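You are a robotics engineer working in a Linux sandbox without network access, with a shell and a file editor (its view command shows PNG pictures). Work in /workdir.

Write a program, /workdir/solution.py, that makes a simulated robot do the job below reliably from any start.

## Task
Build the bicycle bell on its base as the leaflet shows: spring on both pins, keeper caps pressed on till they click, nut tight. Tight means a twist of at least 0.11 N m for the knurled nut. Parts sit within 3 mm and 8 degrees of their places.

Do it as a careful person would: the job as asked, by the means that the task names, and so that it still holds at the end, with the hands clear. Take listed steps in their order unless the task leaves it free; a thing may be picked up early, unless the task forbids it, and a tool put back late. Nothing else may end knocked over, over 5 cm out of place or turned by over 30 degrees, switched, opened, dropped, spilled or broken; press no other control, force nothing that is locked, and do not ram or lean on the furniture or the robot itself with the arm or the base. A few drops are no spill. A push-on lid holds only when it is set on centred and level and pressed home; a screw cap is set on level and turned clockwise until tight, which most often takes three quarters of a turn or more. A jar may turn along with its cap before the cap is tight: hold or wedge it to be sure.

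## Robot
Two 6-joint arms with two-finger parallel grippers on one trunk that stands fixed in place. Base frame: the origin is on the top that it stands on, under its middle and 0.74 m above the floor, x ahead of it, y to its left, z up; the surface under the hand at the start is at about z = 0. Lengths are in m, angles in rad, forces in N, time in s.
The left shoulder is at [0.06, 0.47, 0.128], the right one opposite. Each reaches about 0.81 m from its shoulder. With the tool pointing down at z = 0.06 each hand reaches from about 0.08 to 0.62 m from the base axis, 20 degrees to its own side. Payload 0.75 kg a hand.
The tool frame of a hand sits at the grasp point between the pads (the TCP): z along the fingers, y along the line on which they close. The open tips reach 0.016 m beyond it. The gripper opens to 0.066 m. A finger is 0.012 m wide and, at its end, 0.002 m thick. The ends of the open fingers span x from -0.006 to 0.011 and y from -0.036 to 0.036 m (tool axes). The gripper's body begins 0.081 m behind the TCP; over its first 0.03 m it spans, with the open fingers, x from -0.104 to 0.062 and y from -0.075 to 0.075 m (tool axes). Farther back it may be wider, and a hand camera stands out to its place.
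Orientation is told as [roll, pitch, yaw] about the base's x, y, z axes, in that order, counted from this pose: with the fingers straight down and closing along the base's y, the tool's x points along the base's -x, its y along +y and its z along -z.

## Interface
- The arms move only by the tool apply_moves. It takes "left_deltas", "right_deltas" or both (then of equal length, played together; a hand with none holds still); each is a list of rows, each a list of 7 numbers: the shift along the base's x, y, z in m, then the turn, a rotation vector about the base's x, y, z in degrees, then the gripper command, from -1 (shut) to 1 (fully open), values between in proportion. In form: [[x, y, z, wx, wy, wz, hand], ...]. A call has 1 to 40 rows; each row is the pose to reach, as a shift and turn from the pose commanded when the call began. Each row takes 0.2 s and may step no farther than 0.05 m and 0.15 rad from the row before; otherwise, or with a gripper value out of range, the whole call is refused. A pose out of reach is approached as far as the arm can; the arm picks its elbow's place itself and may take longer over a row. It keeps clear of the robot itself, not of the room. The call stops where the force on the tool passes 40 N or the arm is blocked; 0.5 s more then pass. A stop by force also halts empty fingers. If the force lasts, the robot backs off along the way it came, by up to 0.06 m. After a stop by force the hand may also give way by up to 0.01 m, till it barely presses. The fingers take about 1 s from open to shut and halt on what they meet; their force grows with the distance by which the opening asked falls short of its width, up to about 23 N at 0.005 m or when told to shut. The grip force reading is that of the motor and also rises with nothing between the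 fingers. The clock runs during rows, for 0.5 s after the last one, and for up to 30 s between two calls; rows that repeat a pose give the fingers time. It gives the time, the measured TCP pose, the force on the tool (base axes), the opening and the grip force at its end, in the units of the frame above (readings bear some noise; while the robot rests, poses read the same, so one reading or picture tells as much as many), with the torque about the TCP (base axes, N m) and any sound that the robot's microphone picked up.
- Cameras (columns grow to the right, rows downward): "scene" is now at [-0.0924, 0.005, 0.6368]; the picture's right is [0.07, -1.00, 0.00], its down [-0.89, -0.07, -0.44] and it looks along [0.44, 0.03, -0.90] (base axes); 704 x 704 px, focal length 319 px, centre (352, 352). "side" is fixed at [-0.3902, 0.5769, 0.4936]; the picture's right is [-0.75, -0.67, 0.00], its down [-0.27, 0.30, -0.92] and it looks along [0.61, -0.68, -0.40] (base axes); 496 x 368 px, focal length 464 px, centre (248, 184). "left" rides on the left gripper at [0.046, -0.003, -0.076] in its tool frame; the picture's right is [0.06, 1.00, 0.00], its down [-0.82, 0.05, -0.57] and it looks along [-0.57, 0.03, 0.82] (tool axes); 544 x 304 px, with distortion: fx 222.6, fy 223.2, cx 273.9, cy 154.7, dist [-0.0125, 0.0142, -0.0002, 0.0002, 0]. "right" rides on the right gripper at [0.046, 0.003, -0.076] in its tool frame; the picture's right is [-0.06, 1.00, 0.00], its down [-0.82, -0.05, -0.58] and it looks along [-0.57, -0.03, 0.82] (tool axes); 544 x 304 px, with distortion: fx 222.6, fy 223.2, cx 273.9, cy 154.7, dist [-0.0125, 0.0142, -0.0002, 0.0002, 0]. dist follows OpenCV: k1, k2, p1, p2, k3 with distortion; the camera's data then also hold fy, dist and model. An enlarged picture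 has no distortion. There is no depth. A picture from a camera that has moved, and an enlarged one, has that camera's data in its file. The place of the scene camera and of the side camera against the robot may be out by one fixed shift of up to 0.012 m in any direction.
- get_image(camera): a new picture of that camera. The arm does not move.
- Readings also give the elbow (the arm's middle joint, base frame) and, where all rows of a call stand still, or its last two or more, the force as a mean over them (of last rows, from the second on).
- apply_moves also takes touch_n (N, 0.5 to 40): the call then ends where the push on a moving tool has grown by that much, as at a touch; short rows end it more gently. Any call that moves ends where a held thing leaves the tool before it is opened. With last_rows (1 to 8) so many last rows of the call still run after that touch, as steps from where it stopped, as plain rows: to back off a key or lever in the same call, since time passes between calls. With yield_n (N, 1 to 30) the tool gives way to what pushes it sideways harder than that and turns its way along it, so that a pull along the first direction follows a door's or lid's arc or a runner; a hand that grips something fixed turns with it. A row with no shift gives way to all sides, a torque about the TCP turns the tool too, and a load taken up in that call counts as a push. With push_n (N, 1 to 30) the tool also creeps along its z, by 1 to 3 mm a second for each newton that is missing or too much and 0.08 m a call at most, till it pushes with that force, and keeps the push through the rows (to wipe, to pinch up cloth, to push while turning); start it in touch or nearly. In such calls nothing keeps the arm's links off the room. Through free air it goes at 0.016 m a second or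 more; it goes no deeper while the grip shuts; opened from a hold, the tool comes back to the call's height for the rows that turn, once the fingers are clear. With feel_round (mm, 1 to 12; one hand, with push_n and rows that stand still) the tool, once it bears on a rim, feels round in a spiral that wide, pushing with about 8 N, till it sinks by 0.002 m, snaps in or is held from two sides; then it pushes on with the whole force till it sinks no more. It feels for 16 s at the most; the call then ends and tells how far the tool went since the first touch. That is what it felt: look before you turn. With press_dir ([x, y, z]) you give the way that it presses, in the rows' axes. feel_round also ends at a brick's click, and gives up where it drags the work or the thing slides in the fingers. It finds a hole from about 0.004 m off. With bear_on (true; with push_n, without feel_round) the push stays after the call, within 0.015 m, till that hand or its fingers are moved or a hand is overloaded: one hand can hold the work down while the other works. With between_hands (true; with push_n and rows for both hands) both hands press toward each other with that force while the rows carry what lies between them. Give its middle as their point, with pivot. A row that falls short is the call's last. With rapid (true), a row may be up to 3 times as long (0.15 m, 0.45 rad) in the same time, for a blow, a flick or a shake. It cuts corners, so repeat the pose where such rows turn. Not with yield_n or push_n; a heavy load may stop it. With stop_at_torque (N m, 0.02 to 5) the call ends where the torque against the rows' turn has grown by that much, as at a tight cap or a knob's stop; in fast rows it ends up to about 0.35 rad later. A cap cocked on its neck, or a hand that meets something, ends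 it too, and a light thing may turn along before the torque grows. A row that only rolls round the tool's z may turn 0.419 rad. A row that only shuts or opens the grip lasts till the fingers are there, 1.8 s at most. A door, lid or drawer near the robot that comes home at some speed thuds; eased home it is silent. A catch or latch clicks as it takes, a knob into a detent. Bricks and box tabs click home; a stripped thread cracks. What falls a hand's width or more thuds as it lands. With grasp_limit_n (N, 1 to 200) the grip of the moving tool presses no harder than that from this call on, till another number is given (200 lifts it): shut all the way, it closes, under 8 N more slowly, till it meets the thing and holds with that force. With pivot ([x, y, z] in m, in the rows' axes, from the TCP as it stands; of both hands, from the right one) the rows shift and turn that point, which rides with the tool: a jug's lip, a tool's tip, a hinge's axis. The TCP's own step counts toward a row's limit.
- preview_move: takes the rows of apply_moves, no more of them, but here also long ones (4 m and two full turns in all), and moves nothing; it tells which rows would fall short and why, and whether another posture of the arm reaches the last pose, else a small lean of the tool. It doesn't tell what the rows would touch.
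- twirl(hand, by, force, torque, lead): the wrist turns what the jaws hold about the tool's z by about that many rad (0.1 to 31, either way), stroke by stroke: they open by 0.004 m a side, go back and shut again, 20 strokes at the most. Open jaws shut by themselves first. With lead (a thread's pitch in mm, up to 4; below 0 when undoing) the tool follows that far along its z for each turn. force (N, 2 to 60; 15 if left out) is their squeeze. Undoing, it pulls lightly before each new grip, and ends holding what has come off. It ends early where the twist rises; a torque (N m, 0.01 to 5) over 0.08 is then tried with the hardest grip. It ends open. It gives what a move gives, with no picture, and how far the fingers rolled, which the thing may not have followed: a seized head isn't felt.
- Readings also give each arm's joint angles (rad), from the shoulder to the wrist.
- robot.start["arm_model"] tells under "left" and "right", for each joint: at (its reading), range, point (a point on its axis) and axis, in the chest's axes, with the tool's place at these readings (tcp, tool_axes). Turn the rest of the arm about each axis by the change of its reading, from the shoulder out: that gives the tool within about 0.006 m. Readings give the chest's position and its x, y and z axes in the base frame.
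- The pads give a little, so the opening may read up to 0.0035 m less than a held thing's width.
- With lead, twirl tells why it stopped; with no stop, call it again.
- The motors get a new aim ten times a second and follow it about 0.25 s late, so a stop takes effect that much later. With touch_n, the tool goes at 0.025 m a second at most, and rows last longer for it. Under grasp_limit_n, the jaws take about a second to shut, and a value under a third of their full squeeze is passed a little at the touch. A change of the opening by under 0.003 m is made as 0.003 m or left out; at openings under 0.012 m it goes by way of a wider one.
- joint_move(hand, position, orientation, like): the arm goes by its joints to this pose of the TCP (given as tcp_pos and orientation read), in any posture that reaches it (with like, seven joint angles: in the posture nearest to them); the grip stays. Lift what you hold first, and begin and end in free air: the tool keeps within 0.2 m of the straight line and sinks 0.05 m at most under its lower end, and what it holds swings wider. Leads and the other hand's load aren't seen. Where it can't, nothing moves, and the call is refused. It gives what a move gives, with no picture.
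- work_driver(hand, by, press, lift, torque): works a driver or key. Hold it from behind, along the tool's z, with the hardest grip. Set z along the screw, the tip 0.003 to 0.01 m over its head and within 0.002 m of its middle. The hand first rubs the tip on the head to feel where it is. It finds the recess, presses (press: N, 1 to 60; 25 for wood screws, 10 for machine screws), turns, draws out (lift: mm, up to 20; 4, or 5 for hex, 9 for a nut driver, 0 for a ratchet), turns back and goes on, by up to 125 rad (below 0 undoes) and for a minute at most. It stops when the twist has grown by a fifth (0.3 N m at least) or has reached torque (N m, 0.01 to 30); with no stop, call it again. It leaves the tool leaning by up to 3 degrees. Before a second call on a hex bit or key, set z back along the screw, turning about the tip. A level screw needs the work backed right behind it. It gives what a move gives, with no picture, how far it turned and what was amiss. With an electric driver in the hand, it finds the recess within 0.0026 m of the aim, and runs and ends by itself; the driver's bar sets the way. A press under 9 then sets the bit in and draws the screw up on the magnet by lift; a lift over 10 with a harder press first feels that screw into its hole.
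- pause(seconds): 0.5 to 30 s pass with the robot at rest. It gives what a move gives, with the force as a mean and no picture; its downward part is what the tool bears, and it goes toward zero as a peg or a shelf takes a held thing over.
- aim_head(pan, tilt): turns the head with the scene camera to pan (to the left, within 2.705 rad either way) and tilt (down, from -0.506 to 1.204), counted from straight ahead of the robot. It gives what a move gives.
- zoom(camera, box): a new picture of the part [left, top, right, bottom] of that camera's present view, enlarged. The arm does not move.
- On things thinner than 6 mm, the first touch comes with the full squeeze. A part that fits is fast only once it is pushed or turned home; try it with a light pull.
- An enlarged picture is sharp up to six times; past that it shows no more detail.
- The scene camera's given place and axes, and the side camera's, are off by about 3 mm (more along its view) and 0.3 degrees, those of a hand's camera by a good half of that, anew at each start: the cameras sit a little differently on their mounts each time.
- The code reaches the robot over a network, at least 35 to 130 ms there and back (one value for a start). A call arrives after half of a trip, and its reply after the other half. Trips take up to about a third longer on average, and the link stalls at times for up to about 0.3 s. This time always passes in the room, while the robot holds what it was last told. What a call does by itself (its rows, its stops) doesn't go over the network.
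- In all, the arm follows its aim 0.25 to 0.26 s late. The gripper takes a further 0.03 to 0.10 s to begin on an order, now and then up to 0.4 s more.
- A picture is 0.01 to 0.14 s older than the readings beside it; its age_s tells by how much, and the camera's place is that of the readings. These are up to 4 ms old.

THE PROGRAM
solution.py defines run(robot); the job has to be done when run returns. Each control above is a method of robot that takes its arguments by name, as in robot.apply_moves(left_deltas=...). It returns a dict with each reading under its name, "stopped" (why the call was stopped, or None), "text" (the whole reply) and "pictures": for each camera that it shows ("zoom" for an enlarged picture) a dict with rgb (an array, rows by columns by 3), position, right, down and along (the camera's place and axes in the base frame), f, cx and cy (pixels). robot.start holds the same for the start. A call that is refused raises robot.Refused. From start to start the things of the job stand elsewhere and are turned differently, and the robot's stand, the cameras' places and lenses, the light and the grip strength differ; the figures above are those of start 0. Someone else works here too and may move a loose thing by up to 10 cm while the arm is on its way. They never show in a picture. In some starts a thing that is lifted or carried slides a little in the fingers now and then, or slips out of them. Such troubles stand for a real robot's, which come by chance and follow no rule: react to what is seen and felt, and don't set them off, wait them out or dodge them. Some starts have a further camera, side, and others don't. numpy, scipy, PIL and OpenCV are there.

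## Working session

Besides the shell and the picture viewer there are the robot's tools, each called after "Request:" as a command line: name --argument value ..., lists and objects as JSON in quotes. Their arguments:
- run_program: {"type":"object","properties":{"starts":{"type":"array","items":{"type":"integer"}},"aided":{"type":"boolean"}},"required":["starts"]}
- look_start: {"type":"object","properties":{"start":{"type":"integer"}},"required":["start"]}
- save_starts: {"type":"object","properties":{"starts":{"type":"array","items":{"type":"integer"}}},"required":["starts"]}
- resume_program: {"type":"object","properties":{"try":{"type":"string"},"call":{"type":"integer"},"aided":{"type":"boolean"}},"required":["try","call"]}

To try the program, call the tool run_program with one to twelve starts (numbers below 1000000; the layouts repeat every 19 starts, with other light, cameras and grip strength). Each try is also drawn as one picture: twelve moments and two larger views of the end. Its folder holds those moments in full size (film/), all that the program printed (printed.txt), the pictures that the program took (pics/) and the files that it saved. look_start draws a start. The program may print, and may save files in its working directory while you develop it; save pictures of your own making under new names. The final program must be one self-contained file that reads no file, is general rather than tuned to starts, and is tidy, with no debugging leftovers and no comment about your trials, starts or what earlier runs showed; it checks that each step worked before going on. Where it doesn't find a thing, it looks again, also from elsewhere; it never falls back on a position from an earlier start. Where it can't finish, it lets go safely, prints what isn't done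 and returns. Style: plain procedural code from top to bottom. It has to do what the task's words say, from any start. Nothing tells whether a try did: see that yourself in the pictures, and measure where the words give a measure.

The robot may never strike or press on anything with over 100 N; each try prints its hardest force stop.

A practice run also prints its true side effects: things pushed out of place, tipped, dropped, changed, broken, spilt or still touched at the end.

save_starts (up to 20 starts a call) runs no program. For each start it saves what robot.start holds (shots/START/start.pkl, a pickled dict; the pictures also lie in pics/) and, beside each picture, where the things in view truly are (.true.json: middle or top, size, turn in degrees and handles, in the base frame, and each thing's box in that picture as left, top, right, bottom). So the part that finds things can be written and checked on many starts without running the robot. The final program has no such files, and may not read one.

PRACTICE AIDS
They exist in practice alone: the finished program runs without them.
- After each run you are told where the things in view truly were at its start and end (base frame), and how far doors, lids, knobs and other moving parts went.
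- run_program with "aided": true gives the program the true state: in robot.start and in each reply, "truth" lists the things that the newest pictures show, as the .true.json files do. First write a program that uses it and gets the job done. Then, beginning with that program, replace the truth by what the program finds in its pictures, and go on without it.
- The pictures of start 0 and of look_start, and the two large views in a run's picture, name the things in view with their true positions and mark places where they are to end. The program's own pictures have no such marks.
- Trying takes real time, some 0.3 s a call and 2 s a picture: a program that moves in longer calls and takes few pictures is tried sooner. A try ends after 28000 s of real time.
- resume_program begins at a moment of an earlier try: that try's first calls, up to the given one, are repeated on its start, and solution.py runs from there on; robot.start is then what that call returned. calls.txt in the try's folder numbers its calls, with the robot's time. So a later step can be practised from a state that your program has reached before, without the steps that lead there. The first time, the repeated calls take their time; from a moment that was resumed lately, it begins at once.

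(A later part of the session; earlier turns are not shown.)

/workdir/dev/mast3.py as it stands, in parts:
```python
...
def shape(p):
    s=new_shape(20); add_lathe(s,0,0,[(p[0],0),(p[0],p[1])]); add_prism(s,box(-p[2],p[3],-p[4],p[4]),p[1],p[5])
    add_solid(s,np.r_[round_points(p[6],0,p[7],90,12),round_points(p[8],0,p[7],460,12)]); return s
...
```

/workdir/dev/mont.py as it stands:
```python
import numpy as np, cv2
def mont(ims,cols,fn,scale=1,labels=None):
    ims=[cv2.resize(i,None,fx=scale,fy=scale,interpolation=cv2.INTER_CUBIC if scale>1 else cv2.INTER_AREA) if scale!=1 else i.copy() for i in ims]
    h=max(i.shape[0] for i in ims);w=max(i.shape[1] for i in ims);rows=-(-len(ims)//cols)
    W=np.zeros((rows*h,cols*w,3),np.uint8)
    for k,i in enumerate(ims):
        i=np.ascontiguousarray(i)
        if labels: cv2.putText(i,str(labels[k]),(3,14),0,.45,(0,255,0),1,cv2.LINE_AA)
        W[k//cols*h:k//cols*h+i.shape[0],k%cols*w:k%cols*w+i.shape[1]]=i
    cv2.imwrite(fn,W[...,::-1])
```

```bash
cd /workdir; sed -n '541,760p' runs/029_start1/dbg.txt | tr -s ' ' | cut -c1-170 | awk '{printf "%s |", $0} /####/{print ""}' | sed 's/\[ /[/g; s/ \]/]/g'
```

```text
== plan first ring right 24.0 | travel left 0.04 0.04 3.0 [36.63 119.81] | travel right 0 0.02 3.0 [123.02 39.26] | [v103 ring] | part first ring 0.6 [1.27 -5.67 0.74 0.14 -0.15 -0.] | sink 10.8 [1.9 1.44 -18.13] [0.22 -0.12 0.08] | sink 6.3 [1.25 -1.42 -13.08] [-0. 0.09 -0.19] | sink 5.0 [0.29 -0.73 -8.78] [-0. 0.09 -0.02] | sink 5.0 [-0.05 0.15 -3.59] [0.06 0.09 -0.19] | sink 3.6 [-0.03 0.06 -0.07] [-0.06 0.1 -0.25] | [v104 ring] | part first ring 0.57 [-0.21 0.53 1.2 -0.89 0.87 0.02] | sink 4.1 [2.1 -0.78 -4.93] [-0.01 0.14 0.01] | sink 3.0 [2.46 -0.22 -1.91] [0.39 -0.03 0.2] | sink 1.9 [2.05 0.13 -0.81] [0.39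 -0.03 0.2] | [v105 ring] | part first ring 0.6 [-0.44 -0.01 0.65 -1.02 0.89 0.12] | sink 4.2 [-0.77 0.33 -6.8] [-0.25 0.51 -0.15] | sink 2.4 [-1.83 0.25 -5.84] [-0.53 0.62 -0.19] | sink 2.0 [-2.86 0.14 -4.4] [-0.76 0.62 -0.19] | sink 2.0 [-2.5 0.11 -2.] [-0.76 0.62 -0.19] | sink 2.0 [-1.26 0.14 -0.39] [-0.76 0.73 -0.24] | shut 16.7 | [v106 ring] | part first ring 0.69 [0.45 0.01 0.04 -2.56 0.49 0.97] | rise [0.44 0.91 1.2] [0. 0.11 -0.16] [-0.2, -0.7, -4.6] | rise [0.24 0.48 3.53] [-0.11 0.11 -0.16] [1.1, -0.4, -3.4] | rise [0.15 -0.35 7.25] [-0.23 0.01 -0.23] [0.1, -0.5, -4.0] | rise [0.13 -0.24 12.75] [-0.23 0.02 -0.34] [1.1, 0.4, -3.5] | rise [0.01 -0.01 23.93] [-0.11 0.07 -0.37] [0.7, 0.6, -4.3] | rise [-0.25 -0.82 33.92] [-0.11 0.01 -0.23] [1.1, 0.6, -4.3] | [v107 ring] | part first ring 0.66 [0.04 -0.1 -0.05 0.37 -1.49 -1.44] | travel right 0.04 0.1 3.0 [26.75 15.03] | [v108 ring] | part first ring 0.8 [-0.24 -0.32 -0.23 -2.89 -0.34 -0.58] | [v109 fixed] | fixed 0.65 [-0.42 0.76 -4.79 -1.53 -0.39 0.32] [-5.84 7.05 2.5] [0.52 -2.37 1.67] | [v110 fixed] | fixed 0.76 [-0.13 -0.54 4.37 1.63 0.28 0.] [-4.52 2.97 7.51] [1.54 -3.57 1.33] | [v111 rotor] | part rotor 0.72 [0.24 0.09 -0.19 -0.4 0.29 -0.02] | at [0.44 -3.41 91.18 -3.88 -1.28 -1.43] | sink 11.6 [-0.52 -1.73 -24.06] [2.45 -1.15 -0.34] | sink 4.5 [1.09 1.11 -19.43] [0.57 -0.61 -0.34] | sink 3.6 [-0.82 -0.18 -18.27] [0.3 -0.2 0.03] | sink 3.4 [0.33 -0.5 -13.82] [-0.07 -0.12 -0.02] | sink 2.7 [0.57 0.08 -11.84] [-0.21 -0.04 -0.03] | sink 2.7 [0.23 0.02 -10.76] [-0.32 -0.06 -0.03] | sink 2.7 [-0.44 0.43 -9.87] [-0.41 0.08 0.09] | sink 2.7 [0.02 0.21 -7.07] [-0.35 0.09 0.1] | sink 2.7 [-0. 0.24 -6.77] [-0.38 0.19 0.14] | sink 3.6 [0.73 0.4 -3.35] [-0.26 0.16 0.35] | sink 1.8 [-0.18 0.32 -3.58] [-0.46 0.28 0.3] | sink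 1.9 [-0.27 0.27 -3.58] [-0.46 0.28 0.3] | sink 1.9 [-0.2 0.35 -1.28] [-0.48 0.38 0.35] | [v112 ring] | part first ring 0.71 [-0.15 0.02 0.21 -0.72 0.29 -0.58] | [v113 fixed] | fixed 0.64 [-1.71 1.12 -0.65 -0.16 0.54 -0.] [-4.96 6.96 2.9] [0.57 -2.23 1.34] | [v114 rotor] | part rotor 0.65 [0.43 0.32 0.33 0.13 -0.09 0.45] | at [1.64 -1.26 30.99 -0.07 -0.64 -1.39] | sink 4.4 [-0.12 -0.34 -10.57] [-0.42 0.54 0.57] | sink 3.7 [1.14 -1.12 -8.87] [-0.42 0.35 -0.04] | sink 3.1 [0.53 -0.35 -9.79] [-0.51 0.22 -0.09] | sink 3.4 [0.48 -0.17 -10.97] [-0.38 0.2 -0.17] | sink 3.8 [0.38 0.09 -7.05] [-0.3 0.11 -0.16] | REPLY stopped in row 1 (right hand): the held thing left the tool; the commanded pose is now the measured one heard: thud | stopped in row 1 (right hand): the held thing |MISHAP first ring stopped in row 1 (right hand): the held thing left the tool; the commanded pose is now the measured one | rise [0.02 1.96 10.14] [0.23 -0.22 0.17] [0.0, 0.7, -3.8] | rise [-1.05 0.92 15.72] [0.1 -0.21 0.54] [0.7, 2.0, -4.0] | rise [0.22 1.26 31.45] [0.26 -0.38 0.39] [4.0, 5.9, -1.6] | rise [0.35 0.4 34.07] [0.4 -0.46 0.34] [1.7, 3.0, -3.7] |#### checkpoint 489 first ring t=456 |
 travel right 0 0.02 2.77 [14.38 124.41] |board 3.61 0.47 |board 2.49 0.05 |board 3.62 0.48 |board 3.99 0.46 |board 2.96 0.07 |board 2.88 0.05 |board 2.84 0.07 | [v115 identify] | identify first ring scene [314.84 77.55 1.82] 3.09 0.77 | [v116 identify] | identify first ring scene [577.53 -78.58 8.92] 84.53 0.29 | [v117 identify] | identify first ring scene [314.84 77.54 1.82] 3.09 0.77 | [v118 identify] | identify first ring scene [314.84 77.55 1.81] 3.02 0.77 | travel left 0.2 0.2 -4.69 [118.12 20.1] | [v119 around] | around 0.45 1004 [2.31 0.53 -0.3 1.89 1.41 0.43] | [v120 identify] | identify first ring left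 [314.11 79.44 1.53] 1.18 0.74 |== shove first ring left [-0.03 0.01 0.] | travel left 0.2 0.2 -0.29 [23.94 20.11] | [v121 around] | around 0.41 307 [-3.89 4.74 1.93 -0.69 -2.06 1.09] | [v122 ring] | part first ring 0.5 [-6.96 -1.69 -3.28 0.17 1.25 -0.3] | sink 24.7 [17.13 -22.54 -38.] [-0.2 0.11 0.15] | sink 16.6 [11.42 -11.74 -23.31] [-0.15 0.14 0.04] | sink 10.0 [9.54 -8.91 -13.18] [-0.34 -0.02 -0.02] | sink 6.4 [8.77 -3.44 -6.6] [-0.8 -0.3 0.24] | sink 4.0 [3.93 -3.64 -4.24] [-0.24 -0.36 -0.14] | sink 4.0 [0.88 -1.22 -1.53] [-0.25 -0.35 -0.14] | sink 2.1 [-0.33 -0.85 0.98] [-0.33 -0.42 -0.18] | [v123 ring] | part first ring 0.49 [4.44 -2.24 1.28 0.01 0.64 -0.08] | sink 6.7 [4.02 -6.58 -10.01] [0.28 0.25 -0.12] | sink 4.4 [2.09 -3.22 -6.99] [0.16 0.12 -0.27] | sink 2.8 [2.43 -2.06 -5.08] [0.06 0.01 -0.16] | sink 2.1 [2.15 -1.07 -2.5] [0.06 -0.18 -0.03] | sink 2.0 [1.27 0.26 0.03] [-0.05 -0.14 -0.02] | sink 11.9 [-24.55 -21.75 0.75] [0.39 0.15 -1.11] | sink 11.5 [-15.6 -11.38 0.88] [0.29 0.23 -0.17] | sink 6.7 [-9.13 -6.38 0.54] [0.01 0.13 0.38] | sink 5.0 [-5.16 -4.48 0.31] [0.05 -0.11 0.26] | sink 6.8 [0.16 -0.57 -0.26] [-0.01 0.03 -0.03] | rise [-8.45 4.57 1.63] [0.57 0.74 -1.] [4.8, -6.8, -4.2] | rise [-7.81 6.75 2.9] [0.86 1.2 -1.37] [-3.3, 1.7, -3.5] | rise [0.06 6.92 7.91] [0.76 0.97 -1.23] [-2.8, 1.9, -3.5] | rise [2.1 11.38 9.95] [1.19 1.52 -1.13] [-0.7, -0.6, -5.7] | rise [3.71 15.55 22.9] [0.98 1.46 -1.14] [-0.5, -1.7, -4.7] | rise [9.21 26.92 40.85] [0.83 1.59 -1.05] [1.7, -1.6, -4.3] | rise [15.58 38.13 60.79] [0.35 0.78 -0.86] [5.4, -5.5, -3.4] |#### checkpoint 544 first ring t=526 |
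 travel left 0.2 0.2 -5.87 [18.95 22.25] | [v124 around] | around 0.42 1044 [-1.86 4.6 0.33 -0.3 1.22 0.03] | [v125 identify] | identify first ring left [295.43 75.97 1.76] 2.69 0.68 |== shove first ring left [-0.03 0.01 0.] | travel left 0.2 0.2 -4.53 [28.1 22.21] | [v126 around] | around 0.42 467 [0.13 3.42 0.93 2.08 0.8 0.77] | [v127 ring] | part first ring 0.63 [0.43 1.42 -0.74 -0.98 3.1 -0.27] | sink 21.2 [19.41 -22.6 -26.9] [0.3 -0.1 0.19] | sink 14.0 [14.46 -13.44 -15.21] [-0.45 -0.12 -0.01] | sink 8.7 [11.73 -8.45 -7.59] [-0.66 -0.55 0.1] | sink 5.4 [5.57 -5.42 -5.17] [0.09 0.06 -0.17] | sink 4.0 [3.47 -1.98 -4.11] [0.32 -0.2 0.05] | sink 5.6 [0.05 -1.35 0.5] [0.29 -0.31 0.] | [v128 ring] | part first ring 0.62 [0.48 0.07 -0.24 0.23 0.08 -0.02] | sink 7.2 [6. -6.36 -8.07] [-0.05 0.4 0.] | sink 4.2 [5.25 -5.25 -4.94] [-0.33 0.19 -0.16] | sink 3.1 [3.66 -1.65 -3.58] [-0.04 -0.08 -0.06] | sink 2.0 [2.58 -1.5 -2.18] [-0.08 -0.23 -0.] | sink 2.0 [0.97 -1.4 -1.08] [-0.04 -0.32 -0.03] | sink 2.0 [-0. 0.48 -0.29] [0.05 -0.19 0.03] | sink 12.1 [-22.19 -21.47 2.56] [0.46 -0.29 -0.88] | sink 10.8 [-16. -16.82 2.71] [0.03 -0.35 -0.32] | sink 8.1 [-8.03 -8.34 2.55] [-0.29 -0.47 0.18] | sink 5.0 [-3.24 -2.46 2.49] [-0.63 -0.23 0.51] | sink 4.0 [0.36 1.77 2.62] [-0.89 -0.33 0.74] | rise [-3.96 2.95 7.96] [-0.55 -0.5 0.04] [5.6, -5.2, -4.2] | rise [-0.51 7.27 8.95] [-0.49 -0.32 0.] [4.5, -6.1, -5.0] | rise [3.94 13.64 14.86] [-0.59 -0.5 0.04] [5.3, -4.9, -3.9] | rise [7.35 27.04 25.56] [-0.58 -0.55 -0.03] [5.0, -5.0, -3.8] | rise [13.12 49.06 47.8] [-0.88 -0.49 -0.09] [4.8, -5.2, -3.5] |#### checkpoint 576 first ring t=578 |
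 travel left 0.2 0.2 -6.21 [25.43 24.79] | [v129 around] | around 0.42 936 [-6.1 0.75 -0.86 0.69 -0.25 1.02] | [v130 identify] | identify first ring left [275.15 73.14 2.5] 7.56 0.6 |== plan first ring left 36.0 | travel left 0.2 0.2 -0.48 [27.12 25.13] | [v131 around] | around 0.54 1060 [8.95 -2.6 2.24 -0.53 1.66 -0.34] | [v132 ring] | part first ring 0.48 [1.5 0.49 -5.18 -0.36 -1.59 0.2] | sink 11.6 [1.84 1.65 -19.56] [-0.4 -0.42 0.32] | sink 6.8 [1.44 -0.38 -15.27] [0.59 -0.15 -0.1] | sink 5.3 [-0.21 -0.69 -15.3] [1.23 0.27 -0.14] | sink 5.4 [1.14 -0.31 -15.08] [0.63 0.31 -0.14] | sink 5.3 [0.26 0.42 -11.77] [0.73 0.25 -0.08] | sink 5.0 [0.52 -0.23 -4.96] [-0.31 -0.02 0.07] | sink 5.0 [-0.21 0.06 -2.25] [-0.16 -0.08 -0.13] | sink 2.3 [-1.95 0.42 -1.7] [0.15 0.06 0.05] | [v133 ring] | part first ring 0.45 [-1.21 -0.07 0.16 -0.62 -1.23 0.46] | sink 26.1 [0.35 -0.71 -46.81] [-0.16 0.14 0.14] | sink 16.4 [-1.23 -0.18 -30.51] [-0.11 0.14 0.29] | sink 10.7 [0.32 -0.68 -20.51] [-0.11 0.14 0.29] | sink 7.2 [-0.08 -0.01 -13.31] [-0.11 0.14 0.17] | sink 4.7 [0.18 -0.16 -9.91] [-0.11 0.14 0.17] | sink 3.5 [0.49 -0.21 -6.41] [-0.11 0.14 0.17] | sink 3.0 [0.06 -0.21 -3.21] [-0.16 0.14 0.14] | sink 3.2 [-0.33 0.34 0.19] [-0.15 0.15 0.14] | [v134 ring] | part first ring 0.58 [-2.48 0.01 2.4 -0.49 -2.98 0.46] | sink 3.2 [-0.66 0.36 -6.52] [0.2 -0.74 0.23] | sink 2.3 [0.29 0.3 -3.72] [0.19 -0.74 0.4] | sink 2.0 [0.34 0.17 -1.1] [0.09 -0.8 0.45] | sink 1.1 [0.28 0.33 -1.1] [0.08 -0.8 0.57] | sink 1.1 [0.29 0.29 -1.13] [0.09 -0.68 0.46] | sink 1.1 [0.2 0.34 -1.13] [0.09 -0.68 0.46] | sink 1.1 [0.19 0.33 -1.16] [0.2 -0.57 0.41] | sink 1.2 [0.01 0.42 -1.17] [0.3 -0.58 0.36] | sink 1.2 [-0.04 0.54 -1.19] [0.31 -0.46 0.36] | sink 1.2 [-0.06 0.54 -1.12] [0.36 -0.35 0.4] | sink 1.1 [-0.2 0.5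 -1.22] [0.36 -0.35 0.4] | sink 1.2 [-0.2 0.5 -1.22] [0.36 -0.35 0.4] | sink 1.2 [-0.18 0.6 -1.24] [0.46 -0.3 0.46] | sink 1.2 [-0.37 0.68 -1.27] [0.56 -0.19 0.42] | sink 1.3 [-0.38 0.79 -1.31] [0.66 -0.09 0.6] | sink 1.3 [-0.48 0.84 -1.32] [0.71 -0.03 0.63] | REPLY stopped in row 1 (left hand): the force on the tool passed its limit at 48 N (the readings are from after the stop); the commanded pose is now the measured one sto |MISHAP first ring stopped in row 1 (left hand): the force on the tool passed its limit at 48 N (the readings are from after the stop); the commanded pose is now the measu | rise [0.19 -3.53 6.03] [-0.77 0.04 -0.06] [0.1, 0.6, -5.0] | rise [1.03 -4.21 13.92] [-1.26 -0.23 -0.05] [0.3, -2.8, -4.3] | rise [0.42 -2.97 24.22] [-1.35 -0.22 -0.23] [0.7, -4.8, -3.2] | rise [-0.07 -0.33 34.53] [-1.07 -0.28 -0.27] [0.1, -2.6, -4.8] |#### checkpoint 625 first ring t=619 |
== plan first ring left -36.0 |
```

```bash
cd /workdir; for s in 8 9 12 3; do echo "=== $s"; grep -n "identify \|MISHAP\|== " runs/029_start$s/dbg.txt | grep -v "\[v" | tr -s ' ' | sed 's/\[ /[/g; s/ \]/]/g; s/identify //' | cut -c1-90 | awk '{ if (/MISHAP/) m++; if (m<5) printf "%s |", $0 }' | cut -c1-3800; echo; done
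```

```text
=== 8
16: rotor scene [314.51 -90.12 27.01] 0.11 0.69 |18: rotor scene [314.52 -90.12 27.01] 0.11 0.66 |20: dome scene [346.72 182.18 18.94] 2.14 0.51 |22: dome scene [346.72 182.17 18.95] 2.14 0.52 |24: nut scene [69.39 -35.94 6.9] 0.0 0.81 |45: nut right [69.32 -35.05 6.9] 0.0 0.69 |46:== relay nut right -54.0 |68:MISHAP nut it was not at its place |105: nut right [54.93 -25.72 8.04] 88.38 0.04 |107: nut right [92.91 -11.52 13.96] 89.04 0.3 |109: nut right [92.03 -11.33 14.27] 86.33 0.49 |110:MISHAP nut no hand can take it |118:MISHAP nut it is out of reach |122:MISHAP nut it is out of reach |126:== plan lever right 12.0 |214:== plan spring right -12.0 |

=== 9
15: rotor scene [325.38 69.1 7.46] 90.02 0.68 |17: dome scene [410.92 -60.6 18.01] 0.74 0.52 |19: dome scene [407.34 -61.97 22.23] 7.17 0.22 |21: nut scene [172.22 -288.94 6.9] 0.0 0.57 |39:== plan lever left 12.0 |138:== plan spring right -12.0 |485:MISHAP spring it does not go onto its pin |524: spring left [175.05 71.57 15.55] 58.51 0.1 |526: spring left [135.34 38.22 3.6] 64.27 0.24 |528: spring left [134.8 37.86 7.25] 63.86 0.08 |529:MISHAP spring what was taken for it is something else |546: spring scene [268.76 146.74 8.81] 7.43 0.0 |548: spring scene [268.82 146.65 8.81] 8.63 0.0 |550: spring scene [272.08 152.91 8.92] 15.57 0.0 |552: spring scene [268.7 146.71 9.03] 8.19 0.0 |564: spring left [257.44 -34.28 81.02] 59.02 0.25 |570: spring right [200.74 507.83 3.26] 16.36 0.23 |572: spring right [175.96 261.54 4.12] 6.96 0.18 |574: spring right [272.05 206.8 3.61] 31.29 0.06 |579: spring right [267.03 172.68 20.12] 5.81 0.0 |581: spring right [262.62 144.32 25.05] 15.37 0.0 |586: spring right [266.05 150.19 15.66] 9.91 0.0 |588: spring right [270.96 145.44 7.19] 9.0 0.0 |590: spring right [150.71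 132.14 32.94] 8.87 0.0 |600: spring right [200.91 254.34 3.92] 32.21 0.13 |605: spring right [286.32 -55.15 85.69] 70.85 0.19 |607: spring right [235.72 465.63 3.46] 23.97 0.08 |609: spring right [260.53 163.91 5.35] 14.68 0.0 |618: spring left [173.47 181.74 5.66] 8.24 0.0 |620: spring left [192.97 45.85 12.15] 12.75 0.0 |628:MISHAP spring it was not found |645: spring scene [268.81 153.16 9.08] 12.81 0.0 |647: spring scene [267.97 147.66 9.26] 15.76 0.0 |649: spring scene [267.94 147.75 9.3] 15.76 0.0 |657: spring right [248.75 166.64 1.43] 9.37 0.0 |663: spring left [245.97 -62.84 88.13] 67.35 0.2 |669: spring right [202.89 509.13 3.53] 15.52 0.23 |671: spring right [173.19 260.94 3.91] 7.33 0.16 |673: spring right [261.56 170.8 6.71] 16.41 0.0 |678: spring right [268.18 172.64 19.85] 17.49 0.0 |680: spring right [266.08 151.72 15.53] 1.54 0.0 |685: spring right [263.51 150.02 16.41] 12.93 0.0 |687: spring right [261.37 143.18 22.55] 10.36 0.0 |689: spring right [154.7 131.28 32.35] 4.01 0.0 |695: spring left [206.42 66.98 14.46] 0.89 0.0 |701: spring right [200.45 252.5 4.46] 32.75 0.13 |706: spring right [283.71 -64.18 81.] 63.84 0.21 |708: spring right [229.84 468.36 3.42] 24.26 0.08 |710: spring right [260.24 164.96 4.12] 16.79 0.0 |719: spring left [176.51 194.05 7.6] 13.66 0.0 |721: spring left [196.23 42.16 9.63] 2.4 0.0 |729:MISHAP spring it was not found |744: spring scene [267.58 152.62 9.78] 7.94 0.0 |746: spring scene [269.31 147.69 9.13] 14.36 0.0 |748: spring scene [266.49 151.11 11.64] 13.94 0.0 |756: spring right [252.99 159.9 7.94] 8.89 0.0 |758: spring right [270.13 135.17 30.94] 12.92 0.0 |764: spring left [248.92 -45.85 81.16] 59.93 0.36 |770: spring right [201.36 508.85 3.36] 16.85 0.25 |772: spring right [196.09 259.34 3.78] 32.44 0.19 |774: spring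 right [262.35 172.01 5.7] 14.79 0.0 |779: spring right [267.48 171.02 20.79] 8.02 0.0 |781: spring right [267.75 153.96 13.21] 1.9 0.0 |786: spring right [264.07 150.01 20.29] 7.99 0.0 |788: spring right [268.94 144.93 9.62] 12.37 0.0 |790: spring right [133.42 127.05 31.3] 7.39 0.0 |796: spring left [207.77 67.29 16.85] 2.11 0.0 |802: spring right [200.63 252.37 4.35] 33.01 0.13 |807: spring right [291.73 -58.04 82.11] 71.23 0.39 |809: spring right [260.26 165.56 3.66] 13.79 0.0 |818: spring left [174.97 189.93 10.28] 4.7 0.0 |820: spring left [193.58 39.29 13.33] 0.96 0.0 |832: spring right [287.63 -49.37 81.04] 0.62 0.04 |834: spring right [289.57 -61.05 80.94] 60.11 0.01 |836: spring right [289.37 -61.49 81.06] 0.82 0.03 |

=== 12
17: rotor scene [211.48 -77.69 13.09] 0.7 0.66 |19: rotor scene [211.46 -77.64 13.09] 0.69 0.66 |21: dome scene [293.5 -195.69 27.09] 15.14 0.55 |23: dome scene [293.41 -195.67 27.15] 15.25 0.55 |25: nut scene [56.24 -214.21 7.86] 90.5 0.49 |27: nut scene [56.22 -214.25 7.86] 90.32 0.49 |45:== plan lever left 12.0 |141:== plan spring left 12.0 |256:== plan gear left 0.0 |356: rotor left [212.34 -77.33 13.07] 0.58 0.82 |357:== plan rotor right 12.0 |464:== plan first ring right 0.0 |564:== plan second ring right 0.0 |670:== plan first cap right 0.0 |832:== plan second cap right 12.0 |983: dome right [293.8 -197.64 27.05] 15.07 0.58 |984:== plan dome right 0.0 |1092: nut right [54.02 -209.81 8.09] 87.95 0.27 |1094: nut right [56.68 -212.07 7.9] 89.56 0.34 |1096: nut right [53.93 -209.71 8.1] 87.86 0.29 |1097:MISHAP nut what was taken for it is something else |1119: nut right [274.97 39.47 6.81] 170.57 0.14 |1121: nut right [232.7 -94.99 14.06] 98.07 0.17 |1131: nut right [173.24 506.19 7.95] 93.07 0.31 |1161: nut right [146.33 -292.21 14.1]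 87.84 0.22 |1163: nut right [139.07 -342.61 12.9] 0.0 0.17 |1165: nut right [178.61 -425.5 8.39] 85.23 0.17 |1174: nut left [171.88 506.02 8.85] 80.8 0.03 |1176: nut left [158.08 518.68 22.62] 83.06 0.17 |1178: nut left [149.7 521.38 11.83] 2.44 0.0 |1179:MISHAP nut what was taken for it is something else |1201: nut right [232.01 -94.9 14.07] 98.69 0.17 |1203: nut right [273.92 41.45 7.99] 94.6 0.16 |1213: nut right [172.1 511.8 7.93] 92.46 0.31 |1243: nut right [139.08 -342.86 12.9] 0.0 0.17 |1245: nut right [146.84 -296.44 12.89] 176.44 0.32 |1247: nut right [178.63 -428.48 8.41] 85.09 0.2 |1255: nut right [141.47 -299.38 14.07] 88.14 0.2 |1257: nut right [140.92 -300.53 14.02] 88.51 0.28 |1259: nut right [141.35 -300.46 12.9] 0.0 0.16 |1260:MISHAP nut what was taken for it is something else |1282: nut right [271.12 41.96 7.85] 90.2 0.13 |1292: nut right [172.94 504.62 7.96] 93.51 0.36 |1322: nut right [139.27 -342.49 12.9] 0.0 0.17 |1324: nut right [173.68 -431.76 8.] 94.82 0.22 |1333: nut left [172.2 504.83 7.85] 90.15 0.02 |1335: nut left [157.04 518.15 23.43] 74.19 0.12 |1337: nut left [144.66 523.19 3.32] 3.87 0.0 |1338:MISHAP nut what was taken for it is something else |1360: nut right [232.59 -94.72 14.04] 96.69 0.17 |1362: nut right [274.45 40.08 6.83] 171.25 0.19 |1400: nut right [139.1 -342.54 12.9] 0.0 0.17 |1402: nut right [178.29 -427.33 8.41] 85.06 0.19 |

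=== 3
15: rotor scene [312.72 -11.6 13.02] 0.19 0.68 |17: dome scene [303.25 -337.44 24.84] 11.35 0.64 |19: dome scene [536.06 -469.61 28.41] 17.47 0.1 |21: nut scene [75.08 -29.62 6.9] 0.0 0.79 |39:== plan lever left 0.0 |128:== plan spring left -12.0 |226:== plan gear left 0.0 |319: rotor left [313.22 -12.22 13.26] 2.15 0.65 |320:== plan rotor left 0.0 |334:MISHAP rotor it was not at its place |346: rotor left [303.98 -12.23 13.2] 1.65 0.12 |348: rotor left [281.65 -8.58 13.86] 7.68 0.19 |350: rotor left [279.99 -9.12 13.41] 3.46 0.13 |351:MISHAP rotor what was taken for it is something else |363: rotor scene [260.84 -9.4 13.02] 0.16 0.66 |368: rotor right [261.38 -11.8 13.3] 2.46 0.73 |369:== plan rotor right -12.0 |472:== plan first ring right -12.0 |590:MISHAP first ring it does not sit at its place |604: first ring scene [183.42 104.72 14.91] 84.81 0.29 |606: first ring scene [185.02 104.55 14.84] 89.65 0.27 |614: first ring left [181.05 101.6 14.93] 81.58 0.59 |620: first ring left [181.02 101.61 14.83] 90.0 0.0 |622: first ring left [159.91 82.51 14.83] 90.0 0.0 |624: first ring left [157.93 81.65 14.84] 89.32 0.03 |625:MISHAP first ring what was taken for it is something else |675: first ring left [127.19 -34.64 14.88] 87.26 0.38 |680: first ring left [151.7 65.35 79.64] 1.87 0.13 |706: first ring right [132.23 -33.4 8.34] 6.51 0.15 |708: first ring right [131.98 -49.31 7.36] 0.04 0.72 |710: first ring right [130.88 -53.52 7.79] 2.88 0.12 |
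```

```bash
cd /workdir; g(){ sed -n "$(($2-1))p" runs/029_start$1/dbg.txt | grep -o "v[0-9]*" | head -1 | tr -d v; }; cat > /tmp/a.py <<E
import sys,glob,cv2
sys.path.insert(0,'/workdir/dev')
from mont import mont
L=[(9,$(g 9 524)-1),(9,$(g 9 524)),(9,$(g 9 528)),(9,$(g 9 564)),(12,$(g 12 1092)),(12,$(g 12 1094)),(3,$(g 3 604)),(3,$(g 3 614)),(3,$(g 3 620)-1),(3,$(g 3 620)),(3,$(g 3 708)),(8,$(g 8 109))]
ims=[]
for s,i in L:
    im=cv2.imread(glob.glob('/workdir/runs/029_start%d/v/%03d_*.jpg'%(s,i))[0])[...,::-1]; k=min(300/im.shape[0],500/im.shape[1]); ims.append(cv2.resize(im,None,fx=k,fy=k,interpolation=cv2.INTER_AREA))
mont(ims,3,'/tmp/m.png',labels=L)
E
python /tmp/a.py; sed -n '560,592p' runs/029_start3/dbg.txt | tr -s ' ' | cut -c1-250 | paste -sd'|'; sed -n '485,524p' runs/029_start9/dbg.txt | tr -s ' ' | cut -c1-250 | paste -sd'|'
```

```text
 rise [-0.3 0.8 5.1] [-0. -0. 0.] [-1.1, -1.3, -3.4]| rise [-0.53 -0.24 6.39] [-0.4 0.1 0.05] [-1.2, -3.7, -3.8]| rise [-0.23 -0.37 10.99] [-0.52 0.1 0.05] [-1.2, -2.7, -5.4]| rise [-0.03 0.81 18.89] [-0.58 0.09 0.06] [-1.0, -2.5, -4.8]| rise [-0.27 0.73 31.78] [-0.81 0.2 0.09] [-0.6, 0.5, -4.4]| rise [ 0.83 1.57 54.98] [-0.69 0.2 0.09] [-0.2, -1.3, -5.6]| [v109 fixed]| fixed 0.69 [-0.19 0.41 -0.19 -0.03 -0.02 1.56] [ 1.54 -2.21 7.41] [2.9 0.74 0.22]| [v110 fixed]| fixed 0.71 [-0.02 -0.05 -0.08 -0.01 -0.03 -0.18] [ 2.52 -2.69 7.62] [ 2.94 0.68 -1.34]| [v111 rotor]| part rotor 0.67 [-0.01 -0.38 0.28 -0.42 -0.19 -1.02]| [v112 ring]| part first ring 0.13 [ 1.39 -0.63 0.32 0.55 -0.43 -0.02]| [v113 ring]| part first ring 0.15 [ 1.31 -1.92 -0.37 -1.6 -1.09 -0.01]| TRUTH bell yaw -90.4 lever [0.161, 0.07] z[0.078, 0.095] y-93 t0; spring [0.151, 0.039] z[0.078, 0.084] y86 t0; gear [0.191, 0.04] z[0.078, 0.087] y-98 t0; rotor [0.17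, 0.04] z[0.078, 0.104] y-89 t0; ring [0.18, 0.099] z[0.014, 0.017] y-6 t0| travel right 0.04 0.1 2.4 [26.7 24.4]| [v114 around]| around 0.55 1176 [ 0. 1.16 -1.27 -0.76 0.08 -2.86]| [v115 fixed]| fixed 0.55 [-0.39 -0.8 -0.42 0.29 -0.7 0.71] [ 3.99 -2.17 8.61] [3.06 0. 1.72]| [v116 fixed]| fixed 0.74 [-0.13 -0.09 -0.2 0.17 0.24 -0.34] [ 5.74 -1.06 8.78] [3.68 0.42 1. ]| [v117 rotor]| part rotor 0.68 [-0.01 -0.23 -0.12 -0.26 -0.04 1.95]| [v118 ring]| part first ring 0.14 [-1.18 -1.06 -0.01 0.03 0.46 -0.01]| [v119 ring]| part first ring 0.14 [-1.08 -1.07 3.24 0.2 1.35 -0.04]|MISHAP first ring it does not sit at its place| rise [ 0.08 -0.73 3.4 ] [ 0.02 -0. 0.29] [-1.7, -6.3, -2.9]| rise [0.07 0.05 8.02] [ 0.31 -0.02 0.35] [-3.3, -10.4, -5.2]
MISHAP spring it does not go onto its pin| rise [-2.13 -0.9 1.92] [-0.58 0.41 0.31] [-2.2, -4.4, -3.1]| rise [-1.93 -0.39 5.52] [-0.57 0.4 0.42] [-3.7, -4.9, -3.1]| rise [-0.82 0.91 9.92] [-0.56 0.4 0.54] [-3.1, -4.4, -3.0]| rise [ 0.76 -0.08 15.32] [-0.82 0.48 0.59] [0.0, -1.2, -2.2]| rise [ 1.28 0.17 22.53] [-0.96 0.71 0.75] [-0.9, -1.3, -3.3]| rise [ 1.2 0.23 31.44] [-1.39 0.94 0.62] [-0.5, -0.2, -4.9]| rise [ 0.69 0.3 35.55] [-1.46 0.96 0.52] [1.0, 1.0, -5.4]| put down [180. 60. 17.03] 10.0| travel right 0.04 0.1 0.4 [ 6.58 20.35]| sink 14.0 [ 2.51 0. -22.52] [ 0.66 -0.49 -0.12]| sink 7.9 [ 1.02 0.25 -17.56] [ 0.06 0.02 -0.07]| sink 6.1 [ -0.88 -0.07 -15.43] [-0.54 0.12 0.43]| sink 5.4 [ -1.3 -0.21 -12.81] [-0.7 0.27 0.16]| sink 4.5 [ -0.83 -0.28 -12.62] [-0.61 0.26 -0.25]| sink 4.4 [ -0.9 -0.4 -11.92] [-0.61 0.26 -0.25]| sink 4.2 [ 0.54 -0.24 -5.06] [ 0.14 0.12 -0.07]| sink 5.1 [-0.66 -0.19 -2.85] [-0.03 0.15 -0.06]| sink 2.9 [-0.8 -0.02 -0.45] [-0.03 0.15 -0.06]| sink 6.0 [ 0.2 0.11 -16.65] [-0.03 0.15 -0.05]| sink 5.8 [ 0.1 0.08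 -16.15] [-0.03 0.15 -0.06]| sink 5.7 [ -0.09 0.05 -16.14] [-0.31 0.2 0.02]| short 16.14| open False [ 1.92 -0.17 0.11]| rise [-0.03 -0.08 -0.1 ] [0.08 0.1 0.11] [0.1, -1.1, 2.0]| rise [-0.38 -0.53 0.61] [-0.07 0.24 0.07] [-2.4, -9.0, -1.3]| rise [-0.18 -0.16 3.42] [-0.18 0.26 0.08] [-2.9, -8.8, -2.1]| rise [-0.4 -0.34 5.54] [-0.41 0.3 0.09] [-2.1, -8.5, -1.8]| rise [-0.2 0.26 8.44] [-0.41 0.3 0.09] [-1.2, -7.7, -2.8]| rise [-0.24 0.17 13.46] [-0.68 0.42 -0. ] [-0.7, -5.8, -2.3]| rise [-0.78 -1.79 17.71] [-1.47 0.56 0.04] [-0.5, -3.6, -4.3]| rise [-0.29 1.37 32.2 ] [-1.3 0.58 0.03] [-0.1, -3.4, -3.7]| rise [-0.29 1.24 34.5 ] [-1.35 0.59 0.15] [-0.9, -3.0, -4.2]|#### checkpoint 414 spring t=349| travel right 0.1 0.04 3.0 [ 21.58 124.01]| travel left 0 0.02 3.0 [119.64 23.73]| [v90 around]| around 0.45 402 [ 3.36 2.24 2.34 0.33 -0.47 -0.52]| [v91 identify]| identify spring left [175.05 71.57 15.55] 58.51 0.1
```

View /tmp/m.png

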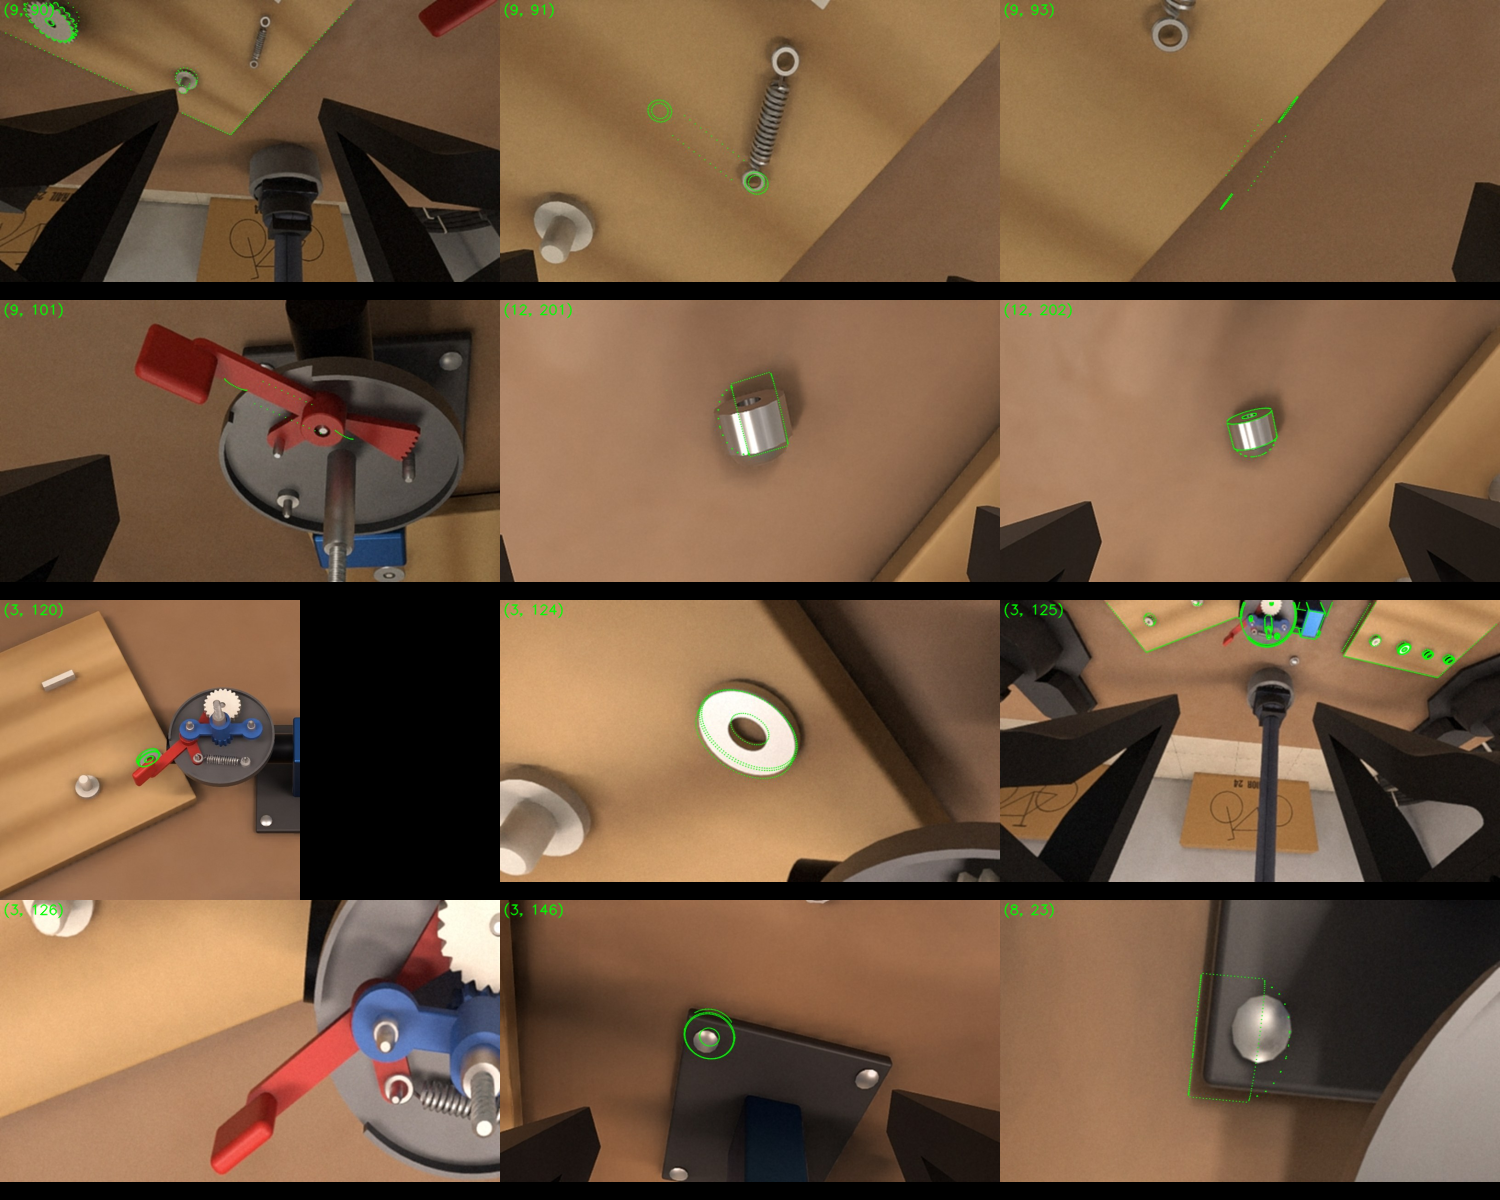

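```bash
cd /workdir; sed -n '175,262p' runs/029_start9/dbg.txt | grep -v "   rise" | tr -s ' ' | cut -c1-150 | sed 's/\[ /[/g; s/ \]/]/g' | paste -sd'|' | cut -c1-5000; echo; echo; sed -n '500,560p' runs/029_start3/dbg.txt | tr -s ' ' | cut -c1-150 | sed 's/\[ /[/g; s/ \]/]/g'| paste -sd'|'
```

```text
 fixed 0.63 [1.32 -2.03 -1.38 -0.34 0.15 0.05] [-1.68 2.28 5.1] [3.61 -0.71 -0.11]| [v37 fixed]| fixed 0.68 [-0. 0.08 0.16 0.08 -0.12 0.36] [-3.24 3.81 6.45] [3.61 -1.08 -0.15]| [v38 lever]| part lever 0.67 [-0.19 0.08 0.08 -1.87 -0.69 -0.11]| at [-0.08 1.62 74.25 -2.42 1.78 -0.7]| sink 17.1 [0.82 0.85 -30.84] [0.11 -0.08 0.21]| sink 10.8 [1.39 -1.19 -21.34] [-0.04 -0.02 0.25]| sink 7.5 [0.81 -0.17 -17.33] [-0.48 0.26 0.18]| sink 6.1 [-0.06 -0.09 -15.23] [-0.75 0.45 0.24]| sink 5.3 [-0.66 -0.13 -15.13] [-0.99 0.48 -0.05]| sink 5.3 [0.69 -0.11 -12.84] [-0.38 0.26 -0.07]| sink 5.0 [0.66 0.02 -7.95] [0.21 -0.08 -0.1]| sink 5.0 [-1.62 0.32 -3.54] [-0. 0.06 -0.05]| sink 3.5 [-0.61 0.11 0.35] [0.11 0.04 0.04]| [v39 spring]| part spring 0.56 [-0.13 -0.14 -0.25 0.19 0.39 -0.11]| [v40 fixed]| fixed 0.6 [0.34 0.13 -0.01 0.16 0.11 0.47] [-3.03 3.99 6.32] [3.68 -0.97 -0.51]| [v41 lever]| part lever 0.69 [-0.4 0.25 -0.1 -1.57 -0.71 -0.02]| at [-0.08 0.42 24.78 -0.08 0.25 -1.02]| sink 3.6 [0.41 0.66 -5.88] [-0.05 -0.03 0.31]| sink 3.0 [-0.34 -0.88 -4.07] [-0.16 0.03 0.16]| sink 4.1 [-0.54 -0.51 -0.17] [-0.27 0.1 0.18]| [v42 spring]| part spring 0.57 [-0.38 0.05 0.03 -0.24 -0.43 0.14]| [v43 fixed]| fixed 0.58 [-0.01 0.14 0.06 0.02 -0.01 0.14] [-3.42 4.15 6.29] [3.51 -0.88 -0.99]| at [-0.54 0.67 14.53 0.01 -0.52 -0.18]| sink 3.6 [-0.21 -0.46 -7.64] [-0.08 0.41 0.13]| sink 2.7 [0.14 -0.05 -4.93] [-0.11 0.07 0.06]| sink 2.0 [-0.1 0.19 -3.62] [-0.22 0.14 0.08]| sink 2.0 [-0.38 0.06 -1.82] [-0.22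 0.14 0.08]| sink 1.8 [-0.43 0.14 -1.72] [-0.33 0.15 0.22]| sink 1.7 [-0.43 0.14 -1.72] [-0.33 0.15 0.22]| sink 1.7 [-0.47 0.13 -1.81] [-0.49 0.16 0.26]| sink 1.8 [-0.5 0.13 -1.81] [-0.6 0.22 0.28]| sink 1.8 [-0.43 0.15 -1.81] [-0.76 0.23 0.43]| sink 1.8 [-0.46 0.17 -1.91] [-0.87 0.36 0.46]| sink 1.9 [-0.51 0.15 -1.9] [-1.09 0.37 0.51]| sink 1.9 [-0.48 0.19 -1.99] [-1.36 0.51 0.63]| sink 2.0 [-0.49 0.19 -1.99] [-1.41 0.51 0.64]| sink 2.0 [-0.54 0.18 -1.99] [-1.63 0.58 0.74]| sink 2.0 [-0.58 0.19 -1.99] [-1.78 0.71 0.84]| sink 2.0 [-0.6 0.18 -2.08] [-1.89 0.72 0.86]| sink 3.1 [-0.38 0.23 -3.09] [-1.35 0.5 0.74]| sink 3.1 [-0.38 0.23 -3.09] [-1.35 0.5 0.74]| sink 3.1 [-0.47 0.19 -3.09] [-1.35 0.5 0.74]| short 3.09| [v44 spring]| part spring 0.64 [-0.01 -0.38 0.14 0.29 0.28 -0.15]| [v45 fixed]| fixed 0.63 [-0.18 -0.16 -0.34 -0.01 0.06 0.09] [-3.4 4.07 6.23] [3.52 -0.86 -1.12]| seated False [0.58 0.28 6.87 1.64 -0.28 -0.98]| [v46 spring]| part spring 0.55 [0.24 0.43 0.01 0.03 0.19 0.03]| [v47 fixed]| fixed 0.54 [-0.02 0.02 0.28 0.02 -0.03 -0.57] [-3.24 4.26 6.56] [3.47 -0.9 -1.21]| [v48 fixed]| fixed 0.65 [0.16 0. 0.1 -0.06 -0.07 0.26] [-3.23 4.06 6.29] [3.48 -0.85 -0.64]| [v49 lever]| part lever 0.69 [-0.18 0.11 -0.11 -2.01 -0.25 -0.05]| at [0.57 1.33 36.6 0.04 0.75 0.74]| sink 5.0 [-2.36 1.67 -8.9] [-0.03 -0.01 -0.31]| sink 5.0 [0.12 -0.2 -2.21] [0.26 -0.16 -0.31]| sink 2.2 [-0.04 -0.16 -1.6] [0.14 -0.15 -0.29]| [v50 spring]| part spring 0.55 [-0.13 -0.13 -0.13 -0.09 -0.06 -0.02]| [v51 fixed]| fixed 0.63 [0.04 -0.04 -0.1 0.02 0.03 0.09] [-3.31 4.1 6.22] [3.57 -0.87 -0.89]| [v52 lever]| part lever 0.7 [-0.22 0.25 -0.24 -1.72 -0.46 0.02]| at [-0.3 -0.05 26.97 -0.26 0.06 0.1]| sink 4.4 [-0.98 -0.18 -10.86] [-0.12 0.14 -0.01]| sink 3.8 [-0.69 -0.35 -7.86] [-0.16 0.26 0.]| sink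 3.0 [0.47 -0.5 -3.75] [-0.17 0.14 -0.]| sink 3.8 [-0.08 0.82 -3.35] [-0.4 0.28 -0.01]| sink 3.4 [-0.57 0.85 -1.65] [-0.56 0.41 0.03]


 rise [-0.49 0.08 32.] [0.25 -0.04 0.08] [-0.3, -0.6, -6.1]| rise [-0.39 0.68 34.9] [0.25 -0.04 0.08] [-1.0, -0.7, -5.1]| [v99 ring]| part first ring 0.75 [0.14 0.18 -0.25 0. -0.13 -0.12]| travel right 0.04 0.1 2.32 [26.96 13.77]| [v100 ring]| part first ring 0.77 [-0.58 -0.39 0.21 0.1 0.24 -1.01]| [v101 fixed]| fixed 0.71 [-0.09 -0.21 0.13 0.2 -0.02 0.06] [1.26 -3.28 8.03] [3.05 0.56 0.89]| [v102 fixed]| fixed 0.74 [0.04 0. 0.06 -0.02 0.01 -0.2] [1.4 -2.73 7.82] [3.02 0.76 0.82]| [v103 rotor]| part rotor 0.68 [0.29 0.11 0.26 -0.31 -0.05 -0.06]| at [-0.6 0.1 68.06 -2.09 1.2 -0.55]| sink 11.3 [0.24 0.98 -25.31] [0.23 -0.27 0.32]| sink 7.4 [0.82 -1.02 -17.91] [0.11 -0.21 0.05]| sink 5.2 [0.76 -0.91 -14.11] [-0.01 -0.16 0.07]| sink 4.2 [0.25 -0.78 -11.8] [-0.24 -0.05 0.11]| sink 4.2 [0.06 0.11 -8.4] [-0.25 -0.05 -0.01]| sink 4.2 [-0.12 0.19 -5.9] [-0.42 0. 0.01]| sink 4.9 [0.53 0.53 1.] [-0.42 0. 0.02]| [v104 ring]| part first ring 0.8 [-0.18 0.29 -0.3 -0.07 0.06 -0.34]| [v105 fixed]| fixed 0.74 [-0.09 -0.44 0.24 0.05 0.09 0.43] [1.27 -2.77 7.77] [3.02 0.74 1.02]| [v106 rotor]| part rotor 0.7 [0.29 0.2 0.23 -0.18 -0.1 0.13]| at [0.5 0.06 27.93 0.3 -0.03 -0.92]| sink 3.3 [0. 0.52 -7.32] [-0.33 0.14 0.49]| sink 3.0 [0.24 0.27 -3.92] [-0.38 0.14 0.49]| sink 3.9 [0.05 0.36 -2.32] [-0.61 0.25 0.53]| sink 2.3 [-0.46 0.66 -0.91] [-0.73 0.25 0.53]| [v107 ring]| part first ring 0.76 [-0.09 -0.07 0.27 0.02 0.1 -0.08]| [v108 fixed]| fixed 0.74 [0.03 -0.06 0.11 -0. 0.03 0.37] [1.44 -2.28 7.52] [2.92 0.76 0.59]| at [0.8 0.31 19.61 0.75 -0.18 -0.99]| sink 3.9 [0.01 -0.67 -10.78] [-0.73 0.06 0.05]| sink 3.8 [0.46 0.32 -10.79] [-0.58 0.29 -0.03]| sink 3.8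 [0.94 0.18 -10.39] [-0.45 0.18 0.06]| sink 3.6 [1.55 0.38 -6.6] [0. 0.08 0.01]| sink 2.3 [1.37 0.04 -4.81] [0.18 0.09 -0.]| sink 2.0 [1.32 -0.11 -4.3] [0.24 -0.02 -0.03]| sink 0.0 [1.16 -0.04 -1.71] [0.41 -0.02 -0.04]| sink 0.0 [0.91 -0.42 -1.81] [0.35 -0.08 -0.05]| sink 0.0 [0.58 -0.79 -1.71] [0.36 -0.08 -0.05]| sink 0.0 [-0.02 0.1 -1.31] [0.35 -0.08 -0.05]| sink 1.3 [-0.19 -0.04 -0.41] [0.35 -0.08 -0.05]| sink 3.0 [-2.7 -0.04 -8.79] [-0.16 -0.04 -0.01]| sink 3.1 [-3.58 -0.09 -8.39] [-0.39 0.07 0.03]| sink 2.9 [-5.16 -0.01 -7.57] [-0.79 0.06 0.05]| sink 2.7 [-5.63 0.03 -6.57] [-0.97 0.16 0.08]| sink 2.5 [-6.39 -0.16 -5.76] [-1.25 0.1 0.09]| sink 2.5 [-6.84 0.17 -4.36] [-1.48 0.15 0.11]| sink 2.5 [-7. -0.06 -2.86] [-1.48 0.15 0.11]| sink 2.9 [-6.97 0.04 0.05] [-1.66 0.14 0.12]| short -0.05| seated True [1.48 6.86 0.42 1.66 -0.14 -0.12]| open True [-0.63 -2.93 -7.82]| rise [-0.1 1.12 4.3] [0.06 0. -0.] [-1.4, -5.5, -3.2]| rise [-0.3 0.8 5.1] [-0. -0. 0.] [-1.1, -1.3, -3.4]
```

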